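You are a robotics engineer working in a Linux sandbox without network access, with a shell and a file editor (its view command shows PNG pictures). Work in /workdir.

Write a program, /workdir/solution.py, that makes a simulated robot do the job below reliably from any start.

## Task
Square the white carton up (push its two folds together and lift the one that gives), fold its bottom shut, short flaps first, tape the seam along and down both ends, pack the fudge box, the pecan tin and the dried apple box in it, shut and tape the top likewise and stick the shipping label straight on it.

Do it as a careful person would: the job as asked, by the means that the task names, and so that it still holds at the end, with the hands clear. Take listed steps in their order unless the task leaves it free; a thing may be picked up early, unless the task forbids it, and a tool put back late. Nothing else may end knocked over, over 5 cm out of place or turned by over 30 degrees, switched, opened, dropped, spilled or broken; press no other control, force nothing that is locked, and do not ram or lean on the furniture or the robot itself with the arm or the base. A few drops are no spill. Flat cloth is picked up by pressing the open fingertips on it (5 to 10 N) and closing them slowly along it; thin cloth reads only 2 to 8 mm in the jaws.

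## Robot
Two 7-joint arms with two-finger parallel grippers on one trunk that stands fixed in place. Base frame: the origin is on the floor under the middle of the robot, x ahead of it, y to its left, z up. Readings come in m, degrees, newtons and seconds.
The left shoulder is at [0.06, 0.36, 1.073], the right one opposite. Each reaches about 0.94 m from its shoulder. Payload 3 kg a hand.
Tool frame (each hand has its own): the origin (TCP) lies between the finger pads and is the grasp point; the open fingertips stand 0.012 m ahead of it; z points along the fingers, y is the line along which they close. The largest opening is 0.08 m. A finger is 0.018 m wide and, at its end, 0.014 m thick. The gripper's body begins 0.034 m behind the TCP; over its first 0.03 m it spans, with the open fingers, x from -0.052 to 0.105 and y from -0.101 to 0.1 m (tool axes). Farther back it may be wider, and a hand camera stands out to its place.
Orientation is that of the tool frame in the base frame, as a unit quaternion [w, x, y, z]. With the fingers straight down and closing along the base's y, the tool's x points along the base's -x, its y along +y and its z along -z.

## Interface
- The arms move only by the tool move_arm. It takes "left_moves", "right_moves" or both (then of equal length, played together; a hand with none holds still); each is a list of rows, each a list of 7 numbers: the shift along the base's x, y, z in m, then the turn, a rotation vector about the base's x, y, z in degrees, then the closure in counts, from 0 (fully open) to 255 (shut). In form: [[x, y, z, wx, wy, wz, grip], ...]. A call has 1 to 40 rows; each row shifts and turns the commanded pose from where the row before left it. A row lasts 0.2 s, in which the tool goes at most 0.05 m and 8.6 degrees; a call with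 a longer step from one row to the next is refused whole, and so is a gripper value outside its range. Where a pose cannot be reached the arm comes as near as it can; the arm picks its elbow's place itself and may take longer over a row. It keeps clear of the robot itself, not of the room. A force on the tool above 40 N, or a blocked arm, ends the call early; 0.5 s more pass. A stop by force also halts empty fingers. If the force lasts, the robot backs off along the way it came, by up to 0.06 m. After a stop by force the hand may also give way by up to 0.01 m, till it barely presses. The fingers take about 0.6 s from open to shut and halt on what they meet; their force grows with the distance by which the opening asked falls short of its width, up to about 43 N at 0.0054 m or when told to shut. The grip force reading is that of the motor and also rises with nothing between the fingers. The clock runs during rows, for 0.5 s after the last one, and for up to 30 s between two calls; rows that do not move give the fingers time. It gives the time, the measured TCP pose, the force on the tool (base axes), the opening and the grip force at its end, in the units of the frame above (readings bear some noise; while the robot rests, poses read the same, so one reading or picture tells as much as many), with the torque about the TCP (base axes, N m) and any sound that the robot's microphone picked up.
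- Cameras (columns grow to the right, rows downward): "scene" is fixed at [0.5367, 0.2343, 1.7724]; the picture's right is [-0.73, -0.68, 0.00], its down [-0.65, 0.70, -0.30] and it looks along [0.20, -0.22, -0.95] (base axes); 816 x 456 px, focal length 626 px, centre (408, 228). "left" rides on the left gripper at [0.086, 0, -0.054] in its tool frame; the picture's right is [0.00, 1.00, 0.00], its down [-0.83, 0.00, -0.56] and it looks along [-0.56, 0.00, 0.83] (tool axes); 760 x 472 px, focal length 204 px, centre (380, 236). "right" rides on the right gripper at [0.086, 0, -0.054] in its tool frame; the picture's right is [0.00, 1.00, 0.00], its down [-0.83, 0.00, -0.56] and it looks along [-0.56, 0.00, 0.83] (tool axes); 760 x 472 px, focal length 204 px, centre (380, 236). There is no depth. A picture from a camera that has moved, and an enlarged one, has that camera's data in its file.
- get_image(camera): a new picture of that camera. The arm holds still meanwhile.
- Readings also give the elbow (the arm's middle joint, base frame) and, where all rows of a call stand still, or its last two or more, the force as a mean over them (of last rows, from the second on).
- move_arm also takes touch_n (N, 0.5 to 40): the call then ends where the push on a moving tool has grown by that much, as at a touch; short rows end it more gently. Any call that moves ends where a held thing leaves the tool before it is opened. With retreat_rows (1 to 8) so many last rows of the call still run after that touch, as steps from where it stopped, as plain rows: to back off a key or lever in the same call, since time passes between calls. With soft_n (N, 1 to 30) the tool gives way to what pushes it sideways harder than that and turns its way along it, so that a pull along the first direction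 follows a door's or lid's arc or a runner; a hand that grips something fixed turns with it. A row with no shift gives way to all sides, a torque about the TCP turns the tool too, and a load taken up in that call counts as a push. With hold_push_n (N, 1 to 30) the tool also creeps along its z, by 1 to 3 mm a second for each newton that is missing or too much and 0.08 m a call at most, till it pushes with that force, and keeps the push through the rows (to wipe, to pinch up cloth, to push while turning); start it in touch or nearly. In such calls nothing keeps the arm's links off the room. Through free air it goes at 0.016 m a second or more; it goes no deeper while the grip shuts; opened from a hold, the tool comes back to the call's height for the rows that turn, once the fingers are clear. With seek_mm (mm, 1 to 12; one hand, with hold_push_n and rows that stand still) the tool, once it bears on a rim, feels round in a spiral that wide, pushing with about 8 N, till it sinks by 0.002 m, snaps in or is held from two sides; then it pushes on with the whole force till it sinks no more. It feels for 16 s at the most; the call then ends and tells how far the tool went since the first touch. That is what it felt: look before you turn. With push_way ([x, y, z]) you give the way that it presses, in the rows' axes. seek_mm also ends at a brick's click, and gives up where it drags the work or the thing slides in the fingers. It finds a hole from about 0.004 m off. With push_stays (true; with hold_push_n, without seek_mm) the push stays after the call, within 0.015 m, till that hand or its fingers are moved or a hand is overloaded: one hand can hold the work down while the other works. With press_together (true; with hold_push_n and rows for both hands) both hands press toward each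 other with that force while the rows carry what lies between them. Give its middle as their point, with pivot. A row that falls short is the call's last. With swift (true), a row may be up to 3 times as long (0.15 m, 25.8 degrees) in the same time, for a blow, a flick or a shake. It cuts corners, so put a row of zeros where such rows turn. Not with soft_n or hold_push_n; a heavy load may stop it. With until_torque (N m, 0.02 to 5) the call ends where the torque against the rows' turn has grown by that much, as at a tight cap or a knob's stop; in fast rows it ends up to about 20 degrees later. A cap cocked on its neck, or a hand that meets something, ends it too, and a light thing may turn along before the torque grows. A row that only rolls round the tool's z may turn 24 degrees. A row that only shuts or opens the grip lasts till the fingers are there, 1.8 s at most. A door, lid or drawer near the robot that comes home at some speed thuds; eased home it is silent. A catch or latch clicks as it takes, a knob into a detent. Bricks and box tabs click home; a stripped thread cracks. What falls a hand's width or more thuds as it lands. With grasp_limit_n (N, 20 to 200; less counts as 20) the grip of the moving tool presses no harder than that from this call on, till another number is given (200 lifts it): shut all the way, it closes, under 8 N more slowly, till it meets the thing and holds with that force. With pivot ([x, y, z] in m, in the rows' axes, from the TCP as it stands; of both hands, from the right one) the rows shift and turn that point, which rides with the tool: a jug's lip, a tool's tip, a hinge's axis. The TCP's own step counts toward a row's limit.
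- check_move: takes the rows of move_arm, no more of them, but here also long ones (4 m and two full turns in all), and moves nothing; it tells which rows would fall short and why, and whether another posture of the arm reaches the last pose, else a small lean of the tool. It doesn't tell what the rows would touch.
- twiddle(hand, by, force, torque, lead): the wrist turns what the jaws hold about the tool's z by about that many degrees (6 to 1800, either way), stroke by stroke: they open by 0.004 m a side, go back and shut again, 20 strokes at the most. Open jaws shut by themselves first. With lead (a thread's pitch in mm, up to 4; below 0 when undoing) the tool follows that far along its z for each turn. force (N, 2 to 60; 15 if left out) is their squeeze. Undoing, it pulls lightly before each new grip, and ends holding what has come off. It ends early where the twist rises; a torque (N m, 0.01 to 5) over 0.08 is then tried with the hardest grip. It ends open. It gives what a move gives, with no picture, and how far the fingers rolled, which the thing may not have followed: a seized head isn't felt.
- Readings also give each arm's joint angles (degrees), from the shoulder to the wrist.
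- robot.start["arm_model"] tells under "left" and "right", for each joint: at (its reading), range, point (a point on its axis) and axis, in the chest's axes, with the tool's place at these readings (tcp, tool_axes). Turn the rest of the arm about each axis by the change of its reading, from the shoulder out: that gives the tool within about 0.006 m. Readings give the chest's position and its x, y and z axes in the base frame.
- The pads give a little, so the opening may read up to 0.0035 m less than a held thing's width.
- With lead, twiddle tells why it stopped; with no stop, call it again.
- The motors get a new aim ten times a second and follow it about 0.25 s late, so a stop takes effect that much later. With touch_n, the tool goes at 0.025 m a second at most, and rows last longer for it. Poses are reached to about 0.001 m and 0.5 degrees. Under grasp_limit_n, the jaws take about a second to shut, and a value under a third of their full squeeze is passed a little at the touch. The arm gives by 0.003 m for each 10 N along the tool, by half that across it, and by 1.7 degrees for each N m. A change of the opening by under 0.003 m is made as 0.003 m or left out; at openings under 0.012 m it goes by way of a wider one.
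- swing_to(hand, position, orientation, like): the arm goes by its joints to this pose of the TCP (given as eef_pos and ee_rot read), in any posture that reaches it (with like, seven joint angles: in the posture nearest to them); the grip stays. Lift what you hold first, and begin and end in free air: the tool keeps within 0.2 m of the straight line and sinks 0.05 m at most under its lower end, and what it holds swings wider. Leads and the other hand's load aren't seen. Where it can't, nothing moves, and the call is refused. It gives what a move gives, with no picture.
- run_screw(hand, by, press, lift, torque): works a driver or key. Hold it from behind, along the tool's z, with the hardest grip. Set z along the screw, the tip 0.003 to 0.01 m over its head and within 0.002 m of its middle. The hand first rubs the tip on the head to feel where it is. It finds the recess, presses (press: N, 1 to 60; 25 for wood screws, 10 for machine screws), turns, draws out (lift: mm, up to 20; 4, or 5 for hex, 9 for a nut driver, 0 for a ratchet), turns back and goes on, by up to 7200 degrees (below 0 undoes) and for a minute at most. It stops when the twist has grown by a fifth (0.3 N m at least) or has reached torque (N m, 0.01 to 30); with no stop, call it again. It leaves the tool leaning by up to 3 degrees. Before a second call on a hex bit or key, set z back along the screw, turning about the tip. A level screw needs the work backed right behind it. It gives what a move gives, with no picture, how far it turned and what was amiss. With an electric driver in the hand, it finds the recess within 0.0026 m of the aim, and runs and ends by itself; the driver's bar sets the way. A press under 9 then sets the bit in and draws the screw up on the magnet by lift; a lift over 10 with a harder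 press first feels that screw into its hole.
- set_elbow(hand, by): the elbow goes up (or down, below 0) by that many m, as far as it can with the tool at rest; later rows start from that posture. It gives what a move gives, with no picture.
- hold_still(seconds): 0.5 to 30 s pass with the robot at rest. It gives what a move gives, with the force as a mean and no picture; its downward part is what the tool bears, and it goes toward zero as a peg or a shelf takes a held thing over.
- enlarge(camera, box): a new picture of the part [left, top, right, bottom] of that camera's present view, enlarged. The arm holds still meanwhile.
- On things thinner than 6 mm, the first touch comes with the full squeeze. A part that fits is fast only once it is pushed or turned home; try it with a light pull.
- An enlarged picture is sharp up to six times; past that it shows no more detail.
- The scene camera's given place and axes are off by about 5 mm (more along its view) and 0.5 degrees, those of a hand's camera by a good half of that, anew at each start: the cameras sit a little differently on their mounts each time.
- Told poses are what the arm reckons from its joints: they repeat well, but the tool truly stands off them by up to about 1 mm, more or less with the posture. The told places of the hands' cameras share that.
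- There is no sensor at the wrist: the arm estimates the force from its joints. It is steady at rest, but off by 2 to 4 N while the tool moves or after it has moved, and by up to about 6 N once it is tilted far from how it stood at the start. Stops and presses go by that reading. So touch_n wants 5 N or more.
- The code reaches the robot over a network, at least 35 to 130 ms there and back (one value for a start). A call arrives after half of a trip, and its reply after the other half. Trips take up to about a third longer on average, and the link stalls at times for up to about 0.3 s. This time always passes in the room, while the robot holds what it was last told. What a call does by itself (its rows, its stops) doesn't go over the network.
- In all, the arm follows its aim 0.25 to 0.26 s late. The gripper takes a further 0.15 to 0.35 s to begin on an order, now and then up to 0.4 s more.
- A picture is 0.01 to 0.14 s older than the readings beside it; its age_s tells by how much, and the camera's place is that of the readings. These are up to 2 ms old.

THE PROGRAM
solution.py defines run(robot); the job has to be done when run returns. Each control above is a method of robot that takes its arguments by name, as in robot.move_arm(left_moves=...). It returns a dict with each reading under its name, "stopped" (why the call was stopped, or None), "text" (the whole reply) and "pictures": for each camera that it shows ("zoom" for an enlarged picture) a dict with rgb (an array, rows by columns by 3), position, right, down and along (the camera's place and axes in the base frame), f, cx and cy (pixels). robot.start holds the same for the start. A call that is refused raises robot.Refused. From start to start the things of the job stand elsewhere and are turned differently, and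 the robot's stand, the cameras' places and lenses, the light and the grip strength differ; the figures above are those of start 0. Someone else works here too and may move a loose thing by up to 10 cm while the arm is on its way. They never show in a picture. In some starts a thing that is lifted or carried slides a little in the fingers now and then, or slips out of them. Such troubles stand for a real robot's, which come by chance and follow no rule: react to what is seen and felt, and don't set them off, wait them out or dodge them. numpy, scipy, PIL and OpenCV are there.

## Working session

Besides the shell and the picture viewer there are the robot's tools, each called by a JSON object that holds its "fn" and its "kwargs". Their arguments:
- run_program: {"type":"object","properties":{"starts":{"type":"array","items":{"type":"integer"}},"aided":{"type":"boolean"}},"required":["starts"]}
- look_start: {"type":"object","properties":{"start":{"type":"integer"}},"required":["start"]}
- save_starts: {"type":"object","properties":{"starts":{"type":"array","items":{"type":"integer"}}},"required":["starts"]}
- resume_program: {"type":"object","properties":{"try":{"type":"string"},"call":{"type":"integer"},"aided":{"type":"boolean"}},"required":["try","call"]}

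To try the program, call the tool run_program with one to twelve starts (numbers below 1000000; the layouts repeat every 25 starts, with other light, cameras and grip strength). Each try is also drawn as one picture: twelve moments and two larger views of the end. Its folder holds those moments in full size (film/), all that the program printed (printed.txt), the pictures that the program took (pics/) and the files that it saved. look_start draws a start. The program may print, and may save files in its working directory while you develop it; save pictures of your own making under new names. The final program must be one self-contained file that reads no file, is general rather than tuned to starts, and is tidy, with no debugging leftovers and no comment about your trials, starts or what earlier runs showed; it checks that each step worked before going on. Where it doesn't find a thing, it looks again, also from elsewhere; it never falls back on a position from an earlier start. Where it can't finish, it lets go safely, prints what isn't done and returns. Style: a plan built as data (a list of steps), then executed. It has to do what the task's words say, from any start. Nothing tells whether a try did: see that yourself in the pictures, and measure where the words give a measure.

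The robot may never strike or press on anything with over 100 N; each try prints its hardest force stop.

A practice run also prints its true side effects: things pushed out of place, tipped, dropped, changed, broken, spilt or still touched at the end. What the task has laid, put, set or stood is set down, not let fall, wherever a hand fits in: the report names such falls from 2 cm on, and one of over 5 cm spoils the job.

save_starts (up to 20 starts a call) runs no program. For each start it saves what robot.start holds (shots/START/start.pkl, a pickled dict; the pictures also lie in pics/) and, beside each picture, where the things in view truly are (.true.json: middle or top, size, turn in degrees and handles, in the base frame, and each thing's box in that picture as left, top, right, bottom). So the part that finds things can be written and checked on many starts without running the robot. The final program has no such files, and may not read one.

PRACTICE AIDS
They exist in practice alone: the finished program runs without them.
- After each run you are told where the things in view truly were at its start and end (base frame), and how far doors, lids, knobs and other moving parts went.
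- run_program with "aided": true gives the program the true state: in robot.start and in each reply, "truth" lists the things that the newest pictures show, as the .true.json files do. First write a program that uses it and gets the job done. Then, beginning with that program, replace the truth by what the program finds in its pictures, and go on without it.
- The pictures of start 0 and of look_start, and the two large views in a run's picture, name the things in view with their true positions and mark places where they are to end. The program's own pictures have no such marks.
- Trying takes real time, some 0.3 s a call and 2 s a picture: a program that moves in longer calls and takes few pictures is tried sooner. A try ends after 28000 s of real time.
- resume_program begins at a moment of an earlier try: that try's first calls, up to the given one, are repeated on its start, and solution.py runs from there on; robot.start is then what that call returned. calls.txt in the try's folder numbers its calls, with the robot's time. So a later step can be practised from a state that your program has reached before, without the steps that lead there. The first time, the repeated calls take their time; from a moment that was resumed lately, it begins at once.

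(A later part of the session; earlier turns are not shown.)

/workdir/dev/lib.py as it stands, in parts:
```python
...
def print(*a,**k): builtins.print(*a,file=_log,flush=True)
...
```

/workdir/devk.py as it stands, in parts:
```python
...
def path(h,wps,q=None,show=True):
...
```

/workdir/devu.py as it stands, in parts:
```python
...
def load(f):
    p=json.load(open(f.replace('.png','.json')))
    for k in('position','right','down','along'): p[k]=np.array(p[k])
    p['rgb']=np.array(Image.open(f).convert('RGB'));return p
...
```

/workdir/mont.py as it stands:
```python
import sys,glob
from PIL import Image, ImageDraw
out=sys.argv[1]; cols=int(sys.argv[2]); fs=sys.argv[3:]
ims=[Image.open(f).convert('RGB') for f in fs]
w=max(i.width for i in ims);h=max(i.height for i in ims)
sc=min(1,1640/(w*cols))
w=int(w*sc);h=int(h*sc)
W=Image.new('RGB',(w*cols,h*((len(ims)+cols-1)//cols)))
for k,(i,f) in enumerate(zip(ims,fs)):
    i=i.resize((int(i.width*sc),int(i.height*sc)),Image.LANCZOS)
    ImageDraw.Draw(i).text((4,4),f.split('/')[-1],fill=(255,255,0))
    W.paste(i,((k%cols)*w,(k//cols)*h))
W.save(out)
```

View /workdir/v/a.png

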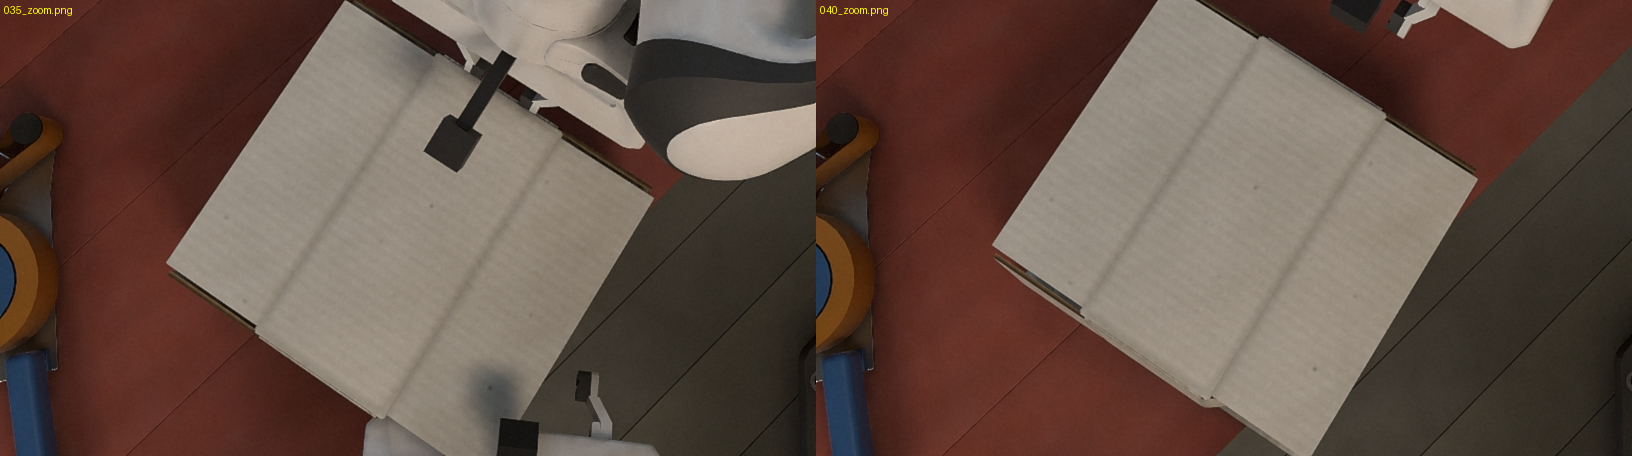

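```bash
cd /workdir && ls && cat dev/lib.py && cat dev/st.py && cat dev/e1.py && cat mk.sh last.sh
```

```text
__pycache__
dev
devk.py
devu.py
last.sh
lay.py
mk.sh
mont.py
pics
runs
shots
solution.py
start0
tab.py
v
import numpy as np, json, math
from scipy.spatial.transform import Rotation as Rot
np.set_printoptions(precision=4,suppress=True,linewidth=160)
X,Y,Z=np.eye(3)
TZ=0.74
def unit(v): v=np.asarray(v,float);return v/np.linalg.norm(v)
def q2R(q): return Rot.from_quat([q[1],q[2],q[3],q[0]]).as_matrix()
def R2q(R): q=Rot.from_matrix(R).as_quat();return [float(q[3]),float(q[0]),float(q[1]),float(q[2])]
def rot(axis,deg): return Rot.from_rotvec(unit(axis)*np.radians(deg)).as_matrix()
def rv(R): return Rot.from_matrix(R).as_rotvec(degrees=True)
def tool(z,cam):
    z=unit(z);x=np.asarray(cam,float);x=unit(x-z*(x@z));return np.column_stack([x,np.cross(z,x),z])
DOWN=tool(-Z,-X)
def G(w): return float(np.clip(255*(1-w/0.08),0,255))
def proj(pic,p):
    d=np.array(p)-pic['position'];z=d@pic['along']
    return pic['cx']+pic['f']*(d@pic['right'])/z,pic['cy']+pic['f']*(d@pic['down'])/z
MODEL={'left': {'at': [12.37, -9.96, 6.52, 143.21, 1.65, 46.58, 17.62], 'range': [[-164.0, 164.0], [-99.0, 99.0], [-164.0, 164.0], [6.0, 174.0], [-164.0, 164.0], [-33.0, 179.0], [-209.0, 119.0]], 'point': [[0.06, 0.36, 0.0], [0.06, 0.36, 0.0], [0.0066, 0.3717, 0.3112], [0.0835, 0.3453, 0.3254], [0.4028, 0.2408, 0.122], [0.4028, 0.2408, 0.122], [0.4869, 0.2139, 0.0152]], 'axis': [[0.0, 0.0, -1.0], [0.2142, 0.9768, 0.0], [0.1689, -0.037, -0.9849], [0.3221, 0.9465, 0.0196], [-0.6931, 0.2216, 0.6859], [0.3033, 0.9529, -0.0013], [-0.0014, 0.0019, 1.0]], 'slides': [False, False, False, False, False, False, False], 'tcp': [0.487, 0.2137, -0.0848], 'tool_axes': [[-1.0, 0.0007, -0.0014], [0.0007, 1.0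, -0.0019], [0.0014, -0.0019, -1.0]]}, 'right': {'at': [9.7, -14.13, 7.4, 135.96, 2.13, 58.09, 15.73], 'range': [[-164.0, 164.0], [-99.0, 99.0], [-164.0, 164.0], [6.0, 174.0], [-164.0, 164.0], [-33.0, 179.0], [-209.0, 119.0]], 'point': [[0.06, -0.36, 0.0], [0.06, -0.36, 0.0], [-0.016, -0.373, 0.3064], [0.0604, -0.3492, 0.3264], [0.4152, -0.2459, 0.1933], [0.4152, -0.2459, 0.1933], [0.4999, -0.222, 0.0863]], 'axis': [[0.0, 0.0, 1.0], [-0.1685, 0.9857, 0.0], [-0.2406, -0.0411, 0.9698], [-0.2902, 0.9565, -0.0314], [0.8168, 0.2304, -0.5288], [-0.2714, 0.9625, 0.0002], [-0.0003, 0.0001, -1.0]], 'slides': [False, False, False, False, False, False, False], 'tcp': [0.4998, -0.222, -0.0137], 'tool_axes': [[-1.0, -0.0003, 0.0003], [-0.0003, 1.0, 0.0001], [-0.0003, 0.0001, -1.0]]}}
class Arm:
    def __init__(s,m,chest,axes):
        A=np.array(axes,float).T;c=np.array(chest,float)
        s.at=np.radians(m['at']);s.lo,s.hi=np.radians(np.array(m['range'],float)).T
        s.pt=np.array(m['point'])@A.T+c;ax=np.array(m['axis'])@A.T;s.ax=ax/np.linalg.norm(ax,axis=1)[:,None]
        s.tcp=A@np.array(m['tcp'])+c;U,_,Vt=np.linalg.svd(A@np.array(m['tool_axes']).T);s.R=U@Vt
        s.K=np.array([[[0,-a[2],a[1]],[a[2],0,-a[0]],[-a[1],a[0],0]] for a in s.ax]);s.K2=s.K@s.K
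    def fk(s,q):
        d=q-s.at;E=np.eye(3)+np.sin(d)[:,None,None]*s.K+(1-np.cos(d))[:,None,None]*s.K2
        R=np.eye(3);t=np.zeros(3);P=np.empty((7,3));A=np.empty((7,3))
        for i in range(7):
            P[i]=R@s.pt[i]+t;A[i]=R@s.ax[i];R=R@E[i];t=P[i]-R@s.pt[i]
        return R@s.tcp+t,R@s.R,P,A
    def ik(s,p,R,q,iters=60,margin=0.03):
        q=np.array(q,float)
        for _ in range(iters):
            p1,R1,P,A=s.fk(q);e=np.r_[p-p1,0.3*np.radians(rv(R@R1.T))]
            n=np.linalg.norm(e)
            if n<3e-4: break
            J=np.vstack([np.cross(A,p1-P).T,0.3*A.T])
            if n>0.08: e=e*0.08/n
            dq=J.T@np.linalg.solve(J@J.T+4e-4*np.eye(6),e)
            stuck=((q<=s.lo+margin)&(dq<0))|((q>=s.hi-margin)&(dq>0))
            if stuck.any():
                J[:,stuck]=0;dq=J.T@np.linalg.solve(J@J.T+4e-4*np.eye(6),e)
            q=np.clip(q+dq,s.lo+margin,s.hi-margin)
        return q,n
    def follow(s,q,poses):
        worst=0
        for p,R in poses:
            q=np.array(q);q[2]*=0.9
            q,n=s.ik(p,R,q,25);worst=max(worst,n)
        return q,worst
def arc(p0,R0,p1,R1,extra,step=.04,turn=8.):
    a=np.cross(R0[:,2],R1[:,2]);ang=math.degrees(math.atan2(np.linalg.norm(a),R0[:,2]@R1[:,2]));a=unit(a) if ang>1e-3 else X
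    tw=rv((rot(a,ang)@R0).T@R1)[2]
    if extra: tw-=360*np.sign(tw)
    n=int(max(np.linalg.norm(p1-p0)/step,math.hypot(ang,tw)/turn))+1
    return [(p0+(p1-p0)*k/n,rot(a,ang*k/n)@R0@rot(Z,tw*k/n)) for k in range(1,n+1)]

class Rig:
    def __init__(s,robot,grip=(0,0)):
        s.robot=robot;s.r=robot.start;s.grip={'left':grip[0],'right':grip[1]};s.T={};s.cmd={};s.note(s.r);s.sync();s.n=0
        M=robot.start.get('arm_model') or MODEL;s.arm={h:Arm(M[h],[0,0,1.073],np.eye(3)) for h in M}
    def pose(s,h): return np.array(s.r[h+'_eef_pos']),q2R(s.r[h+'_ee_rot'])
    def sync(s):
        for h in('left','right'): s.cmd[h]=s.pose(h)
    def note(s,r):
        if 'left_eef_pos' in r: s.r=r
        s.seen=set()
        for t in r.get('truth',[]) or []: s.T[t['name']]=t;s.seen.add(t['name'])
    def F(s,h): return np.array(s.r[h+'_force'])
    def go(s,left=None,right=None,v=0.04,w=8,**kw):
        """left/right: waypoint or list of waypoints (p,R[,grip]); both lists equally long"""
        W={h:([x] if isinstance(x,tuple) else list(x)) for h,x in(('left',left),('right',right)) if x is not None}
        n=max(len(x) for x in W.values());rows={h:[] for h in W};cur={h:s.cmd[h] for h in W}
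        for i in range(n):
            d={};k=1
            for h in W:
                wp=W[h][min(i,len(W[h])-1)]
                p=cur[h][0] if wp[0] is None else np.array(wp[0],float);R=cur[h][1] if wp[1] is None else wp[1]
                if len(wp)>2: s.grip[h]=wp[2]
                d[h]=(p-cur[h][0],rv(R@cur[h][1].T));cur[h]=(p,R)
                k=max(k,math.ceil(np.linalg.norm(d[h][0])/v-1e-6),math.ceil(np.linalg.norm(d[h][1])/w-1e-6))
            for h in W: rows[h]+=[[*map(float,d[h][0]/k),*map(float,d[h][1]/k),float(s.grip[h])]]*k
        m=len(next(iter(rows.values())))
        for a in range(0,m,40):
            r=s.robot.move_arm(**{h+'_moves':rows[h][a:a+40] for h in W},**kw);s.note(r);s.n+=1
            if r['stopped']:
                print('  STOP:',r['stopped']);s.sync();return False
        s.cmd.update(cur)
        for h in W:
            e=s.pose(h)[0]-cur[h][0]
            if np.linalg.norm(e)>0.02: print('  off',h,e,rv(s.pose(h)[1]@cur[h][1].T),J(s,h),repr(r['text'].split('clock')[0]));s.cmd[h]=s.pose(h)
        if any(k in kw for k in('hold_push_n','soft_n')): s.sync()
        return True
    def route(s,h,wps):
        q=np.radians(s.r[h+'_joint angles']);p0,R0=s.cmd[h];out=[]
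        for wp in wps:
            p=p0 if wp[0] is None else np.array(wp[0],float);R=R0 if wp[1] is None else wp[1];best=None
            for extra in(0,1):
                ps=arc(p0,R0,p,R,extra);q1,e=s.arm[h].follow(q,ps)
                c=e*1000+extra*2+max(0,abs(math.degrees(q1[6])+45)-150)*.3+abs(math.degrees(q1[2]))*.03
                if best is None or c<best[0]: best=(c,ps,q1,e)
                if c<2: break
            if best[3]>.003: print('  route doubtful',h,p,round(best[3],3),np.degrees(best[2]).round())
            out+=[x+tuple(wp[2:]) for x in best[1]];q=best[2];p0,R0=p,R
        return out
    def fly(s,left=None,right=None):
        W={h:s.route(h,[x] if isinstance(x,tuple) else x) for h,x in(('left',left),('right',right)) if x is not None}
        return s.go(**W,v=.049,w=8.5)
    def swing(s,h,p,R,like=None):
        kw={} if like is None else {'like':list(map(float,like))}
        r=s.robot.swing_to(hand=h,position=list(map(float,p)),orientation=R2q(R),**kw);s.note(r);s.cmd[h]=(np.array(p),R)
    def wait(s,t): s.note(s.robot.hold_still(seconds=t))
    def pic(s,cam): r=s.robot.get_image(camera=cam);s.note(r);return r['pictures'][cam]
    def zoom(s,p,half=0.25,cam='scene'):
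        pic=s.robot.start['pictures'].get(cam) if cam=='scene' and 'scene' in s.robot.start['pictures'] else None
        if pic is None:
            pic=getattr(s,'sc',None) if cam=='scene' else None
            if pic is None:
                pic=s.pic(cam)
                if cam=='scene': s.sc=pic
        u,v=proj(pic,p);w=pic['f']*half/((np.array(p)-pic['position'])@pic['along']);H,Wd=pic['rgb'].shape[:2];h=w*H/Wd
        w=min(w,Wd/2);h=min(h,H/2);u=np.clip(u,w,Wd-w);v=np.clip(v,h,H-h)
        r=s.robot.enlarge(camera=cam,box=[int(u-w),int(v-h),int(u+w),int(v+h)]);s.note(r);return r['pictures']['zoom']
    def show(s,tag=''):
        a=' '.join(f"{n[13:].replace('bottom','B').replace('top','T').replace(' flap','').replace(' ','')}={t['now']:.0f}" for n,t in sorted(s.T.items()) if 'now' in t and n in s.seen)
        c=s.T.get('white carton inside') if 'white carton inside' in s.seen else None
        print(f"[{s.r['clock']:.0f}s] {tag}: {a} | in {c and (c['top'],c['yaw'])} | FL {s.F('left')} FR {s.F('right')}")
import builtins,sys
_log=open('log.txt','w')
def print(*a,**k): builtins.print(*a,file=_log,flush=True)
def run(robot):
    try: main(robot)
    except Exception:
        import traceback;print(traceback.format_exc());builtins.print('EXC')
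def wall(g):
    t=g.T
    for n,f in(('white carton left wall',0),('white carton right wall',0),('white carton back wall',1)):
        if n in g.seen: return round(180-t[n]['now'] if f else t[n]['now'],1)
def frame0(g):
    t=g.T['white carton inside'];a=np.radians(t['yaw']);u=-np.array([np.cos(a),np.sin(a),0]);v=np.cross(u,Z)
    C=np.array(t['top'])+v*0.044;C[2]=TZ
    return u,v,lambda a,b,c:C+a*u+b*v+c*Z
def cs(d): return math.cos(math.radians(d))
def sn(d): return math.sin(math.radians(d))
def J(g,h): return np.array(g.r[h+'_joint angles'])
def gun_tool(a,c,s=45):   # tool orientation for gun axes a, c
    return tool(a*sn(s)-c*cs(s),a*cs(s)+c*sn(s))
CAMP=np.array([.086,0,-.054]);CAMA=unit([-.5625,0,.8268])
def view(eye,at,up=Z):
    al=unit(np.array(at)-np.array(eye));xx=unit(np.array(up)-al*(np.array(up)@al))
    z=al*CAMA[2]+xx*(-CAMA[0]);R=tool(z,xx);return (np.array(eye)-R@CAMP,R)
def tipx(p,s,t,u,rho=0,e=None,w=.03):
    """hand on side s (+1 left,-1 right) leaning out by t; tip edge e at p"""
    R=rot(u,rho)@tool(-Z*cs(t)-s*u*sn(t),-s*u);return (p-R@np.array([.009 if e is None else e,0,.012]),R,G(w))
def dump(g,names=None):
    for n,t in sorted(g.T.items()):
        if n in g.seen and 'carton' in n and(names is None or any(k in n for k in names)): print('   ',n[13:],t.get('centre',t.get('top')),t.get('now'),t.get('axis',t.get('yaw')),t.get('pivot',''))
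def turn(g,c,u,h0,h1,off,c1=None,t=65,r0=-55,w=.036):
    """c: centre on the table; half extents: h0 up now, h1 along v now; off=(v,z) of the grip from the centre"""
    v=np.cross(u,Z);c1=c if c1 is None else c1
    def at(rho,d,lift=0):
        cc=c+(c1-c)*rho/90+Z*(h1*sn(rho)+h0*cs(rho)+lift);o=rot(u,rho)@(v*off[0]+Z*off[1])
        return [tipx(cc+o+s*u*(.1135-d),s,t,u,rho+r0,w=w) for s in(1,-1)]
    return at
def both(g,ps,**kw): return g.go(left=[p[0] for p in ps],right=[p[1] for p in ps],**kw)
def main(robot):
    g=Rig(robot,(G(.03),G(.03)));u=rot(Z,1)@Y;v=np.cross(u,Z);C=np.array([.643,.177,TZ])+v*.044
    P=lambda a,b,c:C+a*u+b*v+c*Z
    g.go(right=(g.cmd['right'][0]-Z*.003,None))
    R=rot(Z,25)@tool(-Z*cs(70)-u*sn(70),-u);sy=np.sign(R[:,1]@v)
    def tip(a,r=.058,back=0):
        d=-v*cs(a)-u*sn(a);n=u*cs(a)-v*sn(a)
        p=P(.11,-.0455,.105)+d*r+n*(.0035+back)
        cor=[R@np.array([.009,sy*y,.011]) for y in(.04,.054)];k=min(c@n for c in cor)
        q=p-cor[1];q+=n*(cor[1]@n-k)
        return (q,R,0)
    g.go(left=[tipx(P(.14,0,.06),1,60,u),tip(0,back=.03),tip(0,back=.004)],v=.02);g.wait(.5);print(J(g,'left'));g.show('ready')
    last=0
    for a in(10,20,35,50,65,80):
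        g.go(left=[tip(b) for b in range(last,a+1,5)],v=.005);g.show(f'fold {a}');last=a;print('    ',g.T['white carton back wall']['centre'],g.T['white carton back wall']['axis'])
    g.zoom(P(0,0,.07),.3)
    g.go(left=[tip(b) for b in range(last,-1,-10)]+[tip(0,back=.05)],v=.015);g.show('free')
    g.go(right=[tipx(P(-.125,0,.17),-1,20,u),tipx(P(-.17,0,.2),-1,40,u)],v=.01);g.wait(1);g.zoom(P(0,0,.07),.3);g.show('right off');dump(g)
#!/bin/bash
cat dev/lib.py "$@" > solution.py && python3 -m py_compile solution.py
#!/bin/bash
# last.sh cols npics nruns
ds=$(ls -d runs/* | sort -t/ -k2 -n | tail -${3:-1}); fs=""
for d in $ds; do echo "== $d $(date +%T)"; cat $d/log.txt; fs="$fs $(ls $d/pics/*zoom*.png 2>/dev/null | tail -${2:-12})"; done
[ -n "${fs// /}" ] && python3 mont.py v/a.png ${1:-3} $fs; true
```

```bash
cd /workdir; ls runs | tail -8; cat runs/025_start37/calls.txt; cat runs/010_start37/solution.py | sed -n '/^def main/,$p'
```

```text
018_start37
019_start37
020_start37
021_start37
022_start37
023_start37
024_start0
025_start37
1 3.9 s move_arm
2 6.7 s move_arm
3 8.1 s move_arm
4 9.9 s move_arm
5 11.2 s move_arm
6 12.0 s move_arm
7 13.8 s move_arm
8 15.0 s move_arm
9 16.1 s move_arm
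10 17.5 s move_arm
11 19.5 s move_arm
12 21.5 s move_arm
13 23.4 s move_arm
14 25.0 s move_arm
15 26.6 s move_arm
16 27.4 s move_arm
17 30.6 s move_arm
18 31.6 s hold_still
19 33.2 s move_arm
20 34.8 s move_arm
21 36.8 s move_arm
22 38.8 s move_arm
23 40.7 s move_arm
24 42.7 s move_arm
25 42.8 s get_image
26 42.9 s enlarge
27 46.1 s move_arm
28 48.5 s move_arm
29 50.0 s hold_still
30 50.1 s enlarge
def main(robot):
    g=Rig(robot);u,v,P=frame0(g)
    def sh(tag): print(f"{tag} wall {wall(g)} in {g.T['white carton inside']['top']} FL {g.F('left')} FR {g.F('right')} eL {((g.pose('left')[0]-g.cmd['left'][0])*1000).round(1)} eR {((g.pose('right')[0]-g.cmd['right'][0])*1000).round(1)}")
    def L(a,z,t):   # inner tip edge at (a,z), leaning out by t
        R=tool(-Z*cs(t)-u*sn(t),-u);return (P(a,0,z)-R@np.array([.009,0,.012]),R,G(.03))
    def Rr(a,z,t):
        R=tool(-Z*cs(t)+u*sn(t),u);return (P(a,0,z)-R@np.array([.009,0,.012]),R,G(.03))
    t=20;zl=.003;zr=.008
    g.go(left=[L(.125,.15,0),L(.125,.03,t)],right=[Rr(-.275,.15,0),Rr(-.275,.03,t)])
    g.go(left=[L(.125,zl+.002,t),L(.112,zl+.002,t)],right=[Rr(-.275,zr,t),Rr(-.262,zr,t)],v=.004);sh('near')
    for d in(.006,.008,.010,.012,.014,.016,.018):
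        g.go(left=L(.11-d,zl+.002,t),right=Rr(-.26+d,zr,t),v=.002);sh(f'push {d}')
        g.go(right=Rr(-.26+d,zr+.012,t),v=.002);sh('   lift')
        if wall(g)>3.5: break
        g.go(right=Rr(-.26+d,zr,t),v=.003)
    for th,d,tl,hl in((10,.008,20,.005),(16,.005,20,.005),(25,.004,25,.005),(40,.003,35,.012),(55,.002,45,.022),(70,.002,55,.03),(80,.001,62,.035),(90,.001,62,.035)):
        off=hl/math.tan(math.radians(th))*(th>30)-0.0035*sn(th)
        g.go(left=L(.11-d-off,hl,tl),right=Rr(-.11-.15*cs(th)+d-.0035*sn(th),.003+(.15-.004)*sn(th),t),v=.003 if th<12 else .006,w=3);sh(f'th{th}')
    g.zoom(P(0,0,.07),.3)
    g.go(right=(g.cmd['right'][0]-u*.03,None),v=.005);sh('back 3cm')
    g.go(right=(g.cmd['right'][0]-u*.03,None),v=.005);sh('back 6cm')
    g.go(right=(g.cmd['right'][0]-u*.08+Z*.03,None),v=.01);sh('released')
    g.wait(5);sh('5s')
    g.zoom(P(0,0,.07),.3)
```

View /workdir/start0/pics/000_scene.png

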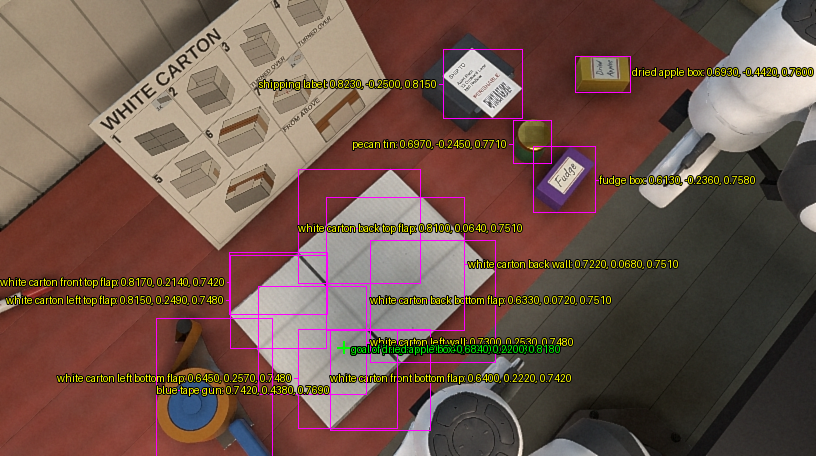

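```bash
cd /workdir && ./last.sh 2 2 1; ls runs/025_start37 runs/025_start37/film; python3 -c "
import json
d=json.load(open('shots/37/pics/000_scene.true.json')) if __import__('os').path.exists('shots/37/pics/000_scene.true.json') else None
for t in d['things']: print(t)
"; ls shots/37 shots/37/pics
```

```text
== runs/025_start37 15:01:29
[-53.8  29.5  43.2 142.   90.5  48.7  15.4]
[32s] ready: backB=0 backT=0 backwall=91 frontB=0 frontT=0 leftB=0 leftT=0 leftwall=89 rightB=0 rightT=-0 rightwall=89 | in None | FL [ 1.9 -0.7  0.7] FR [-0.3 -2.7 13. ]
[33s] fold 10: backB=0 backT=0 backwall=91 frontB=0 frontT=0 leftB=10 leftT=0 leftwall=89 rightB=0 rightT=-0 rightwall=89 | in None | FL [ 2.   0.9 -1. ] FR [-0.5 -4.1 12.8]
     [0.687, 0.176, 0.895] [-1.0, -0.02, 0.0]
[35s] fold 20: backB=0 backT=0 backwall=91 frontB=0 frontT=0 leftB=19 leftT=0 leftwall=89 rightB=0 rightT=-0 rightwall=89 | in None | FL [ 0.6  2.2 -0.5] FR [-0.9 -5.4 13.3]
     [0.687, 0.176, 0.895] [-1.0, -0.02, 0.0]
[37s] fold 35: backB=0 backT=0 backwall=91 frontB=0 frontT=0 leftB=34 leftT=0 leftwall=89 rightB=0 rightT=-0 rightwall=89 | in None | FL [-0.9  2.2  1.2] FR [-0.8 -5.4 13.1]
     [0.688, 0.176, 0.895] [-1.0, -0.02, 0.0]
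[39s] fold 50: backB=0 backT=0 backwall=91 frontB=0 frontT=0 leftB=48 leftT=0 leftwall=89 rightB=0 rightT=-0 rightwall=89 | in None | FL [-0.5  3.7  0.7] FR [-0.6 -5.7 12.9]
     [0.688, 0.176, 0.895] [-1.0, -0.02, 0.0]
[41s] fold 65: backB=0 backT=0 backwall=91 frontB=0 frontT=0 leftB=64 leftT=0 leftwall=89 rightB=0 rightT=-0 rightwall=89 | in None | FL [ 0.2  3.9 -0.3] FR [-0.2 -5.3 12.7]
     [0.688, 0.176, 0.895] [-1.0, -0.02, 0.0]
[43s] fold 80: backB=0 backT=0 backwall=92 frontB=0 frontT=0 leftB=76 leftT=0 leftwall=88 rightB=0 rightT=-0 rightwall=88 | in None | FL [-1.2  5.9  0.7] FR [-0.1 -6.1 13.1]
     [0.69, 0.175, 0.895] [-1.0, -0.01, 0.0]
[46s] free: backB=0 backT=0 backwall=91 leftB=38 leftT=0 leftwall=89 rightB=0 rightT=-0 rightwall=89 | in None | FL [ 2.3 -2.1  0.3] FR [ 1.8 -1.9 12.3]
[50s] right off: backB=0 backT=0 backwall=98 frontB=-3 frontT=0 leftB=38 leftT=0 leftwall=82 rightB=0 rightT=-0 rightwall=82 | in None | FL [ 2.  -1.9  0.3] FR [ 1.  -0.6 -1.4]
    back bottom flap [0.603, 0.161, 0.898] 0.0 [0.01, -1.0, 0.0] [0.641, 0.161, 0.897]
    back top flap [0.781, 0.162, 0.894] 0.0 [-0.01, 1.0, 0.0] [0.742, 0.162, 0.895]
    back wall [0.692, 0.162, 0.896] 98.3 [-1.0, -0.01, 0.02] [0.693, 0.052, 0.894]
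    front bottom flap [0.6, 0.182, 0.743] -3.3 [-0.01, 1.0, 0.0] [0.638, 0.183, 0.745]
    front top flap [0.778, 0.184, 0.742] 0.2 [0.01, -1.0, 0.0] [0.739, 0.183, 0.743]
    left bottom flap [0.612, 0.261, 0.818] 37.5 [0.02, -0.14, 0.99] [0.643, 0.284, 0.821]
    left top flap [0.774, 0.285, 0.819] 0.0 [-0.02, 0.14, -0.99] [0.736, 0.285, 0.819]
    left wall [0.689, 0.284, 0.82] 81.7 [-1.0, -0.01, 0.02] [0.691, 0.272, 0.894]
    right bottom flap [0.606, 0.06, 0.821] 0.0 [-0.02, 0.14, -0.99] [0.644, 0.06, 0.82]
    right top flap [0.776, 0.061, 0.818] -0.0 [0.02, -0.14, 0.99] [0.738, 0.061, 0.819]
    right wall [0.691, 0.061, 0.82] 81.7 [-1.0, -0.01, 0.02] [0.69, 0.073, 0.746]
runs/025_start37:
calls.txt
film
film.png
log.txt
pics
printed.txt
solution.py

runs/025_start37/film:
00_25s.png
01_31s.png
02_31s.png
03_37s.png
04_37s.png
05_43s.png
06_43s.png
07_43s.png
08_43s.png
09_48s.png
10_48s.png
11_50s.png
{'name': 'fudge box', 'centre': [0.677, -0.237, 0.758], 'size': [0.1, 0.052, 0.036], 'yaw': 3.0, 'tilt': 0, 'foot_top_z': [0.74, 0.776], 'box': [471, 148, 529, 197]}
{'name': 'white carton inside', 'top': [0.643, 0.178, 0.818], 'size': [0.208, 0.138], 'yaw': -89.0}
{'name': 'pecan tin', 'centre': [0.507, -0.434, 0.771], 'size': [0.056, 0.056, 0.062], 'yaw': -43.0, 'tilt': 0, 'foot_top_z': [0.74, 0.802], 'box': [604, 117, 643, 155]}
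{'name': 'dried apple box', 'centre': [0.642, -0.367, 0.76], 'size': [0.05, 0.085, 0.04], 'yaw': -29.0, 'tilt': 0, 'foot_top_z': [0.74, 0.78], 'box': [522, 108, 574, 153]}
{'name': 'shipping label', 'centre': [0.803, -0.216, 0.815], 'size': [0.076, 0.114, 0.0], 'yaw': -115.0, 'tilt': 0, 'foot_top_z': [0.814, 0.816], 'box': [411, 106, 476, 172]}
{'name': 'white carton left bottom flap', 'centre': [0.602, 0.213, 0.748], 'handles': [[0.573, 0.188, 0.749]], 'moves': 'turns', 'axis': [0.02, -1.0, 0.03], 'pivot': [0.64, 0.213, 0.748], 'now': 0.0, 'shut_open': [90.0, 0.0], 'box': [395, 343, 447, 433]}
{'name': 'white carton left wall', 'centre': [0.687, 0.214, 0.748], 'moves': 'turns', 'axis': [-1.0, -0.02, 0.0], 'pivot': [0.688, 0.139, 0.749], 'now': 2.0, 'shut_open': [90.0, 0.0], 'box': [328, 315, 414, 409]}
{'name': 'white carton front bottom flap', 'centre': [0.599, 0.177, 0.742], 'handles': [[0.568, 0.212, 0.742]], 'moves': 'turns', 'axis': [-0.02, 1.0, 0.0], 'pivot': [0.637, 0.178, 0.742], 'now': 0.0, 'shut_open': [90.0, 0.0], 'box': [406, 342, 450, 434]}
{'name': 'white carton left top flap', 'centre': [0.772, 0.216, 0.748], 'handles': [[0.802, 0.216, 0.748]], 'moves': 'turns', 'axis': [-0.02, 1.0, -0.03], 'pivot': [0.734, 0.215, 0.748], 'now': 0.0, 'shut_open': [90.0, 0.0], 'box': [296, 295, 371, 382]}
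{'name': 'white carton front top flap', 'centre': [0.776, 0.18, 0.742], 'handles': [[0.806, 0.181, 0.742]], 'moves': 'turns', 'axis': [0.02, -1.0, 0.0], 'pivot': [0.738, 0.18, 0.742], 'now': 0.0, 'shut_open': [90.0, 0.0], 'box': [295, 292, 370, 360]}
{'name': 'white carton back bottom flap', 'centre': [0.601, 0.027, 0.751], 'handles': [[0.572, -0.009, 0.751]], 'moves': 'turns', 'axis': [0.02, -1.0, 0.0], 'pivot': [0.639, 0.028, 0.751], 'now': 0.0, 'shut_open': [90.0, 0.0], 'box': [416, 248, 507, 363]}
{'name': 'white carton back wall', 'centre': [0.69, 0.029, 0.751], 'moves': 'turns', 'axis': [-1.0, -0.02, 0.0], 'pivot': [0.692, -0.081, 0.749], 'now': 178.0, 'shut_open': [90.0, 0.0], 'box': [370, 219, 475, 343]}
{'name': 'white carton back top flap', 'centre': [0.779, 0.031, 0.751], 'handles': [[0.809, 0.031, 0.751]], 'moves': 'turns', 'axis': [-0.02, 1.0, 0.0], 'pivot': [0.741, 0.03, 0.751], 'now': 0.0, 'shut_open': [90.0, 0.0], 'box': [338, 201, 429, 312]}
shots/37:
pics
start.pkl

shots/37/pics:
000_left.json
000_left.png
000_left.true.json
000_right.json
000_right.png
000_right.true.json
000_scene.json
000_scene.png
000_scene.true.json
```

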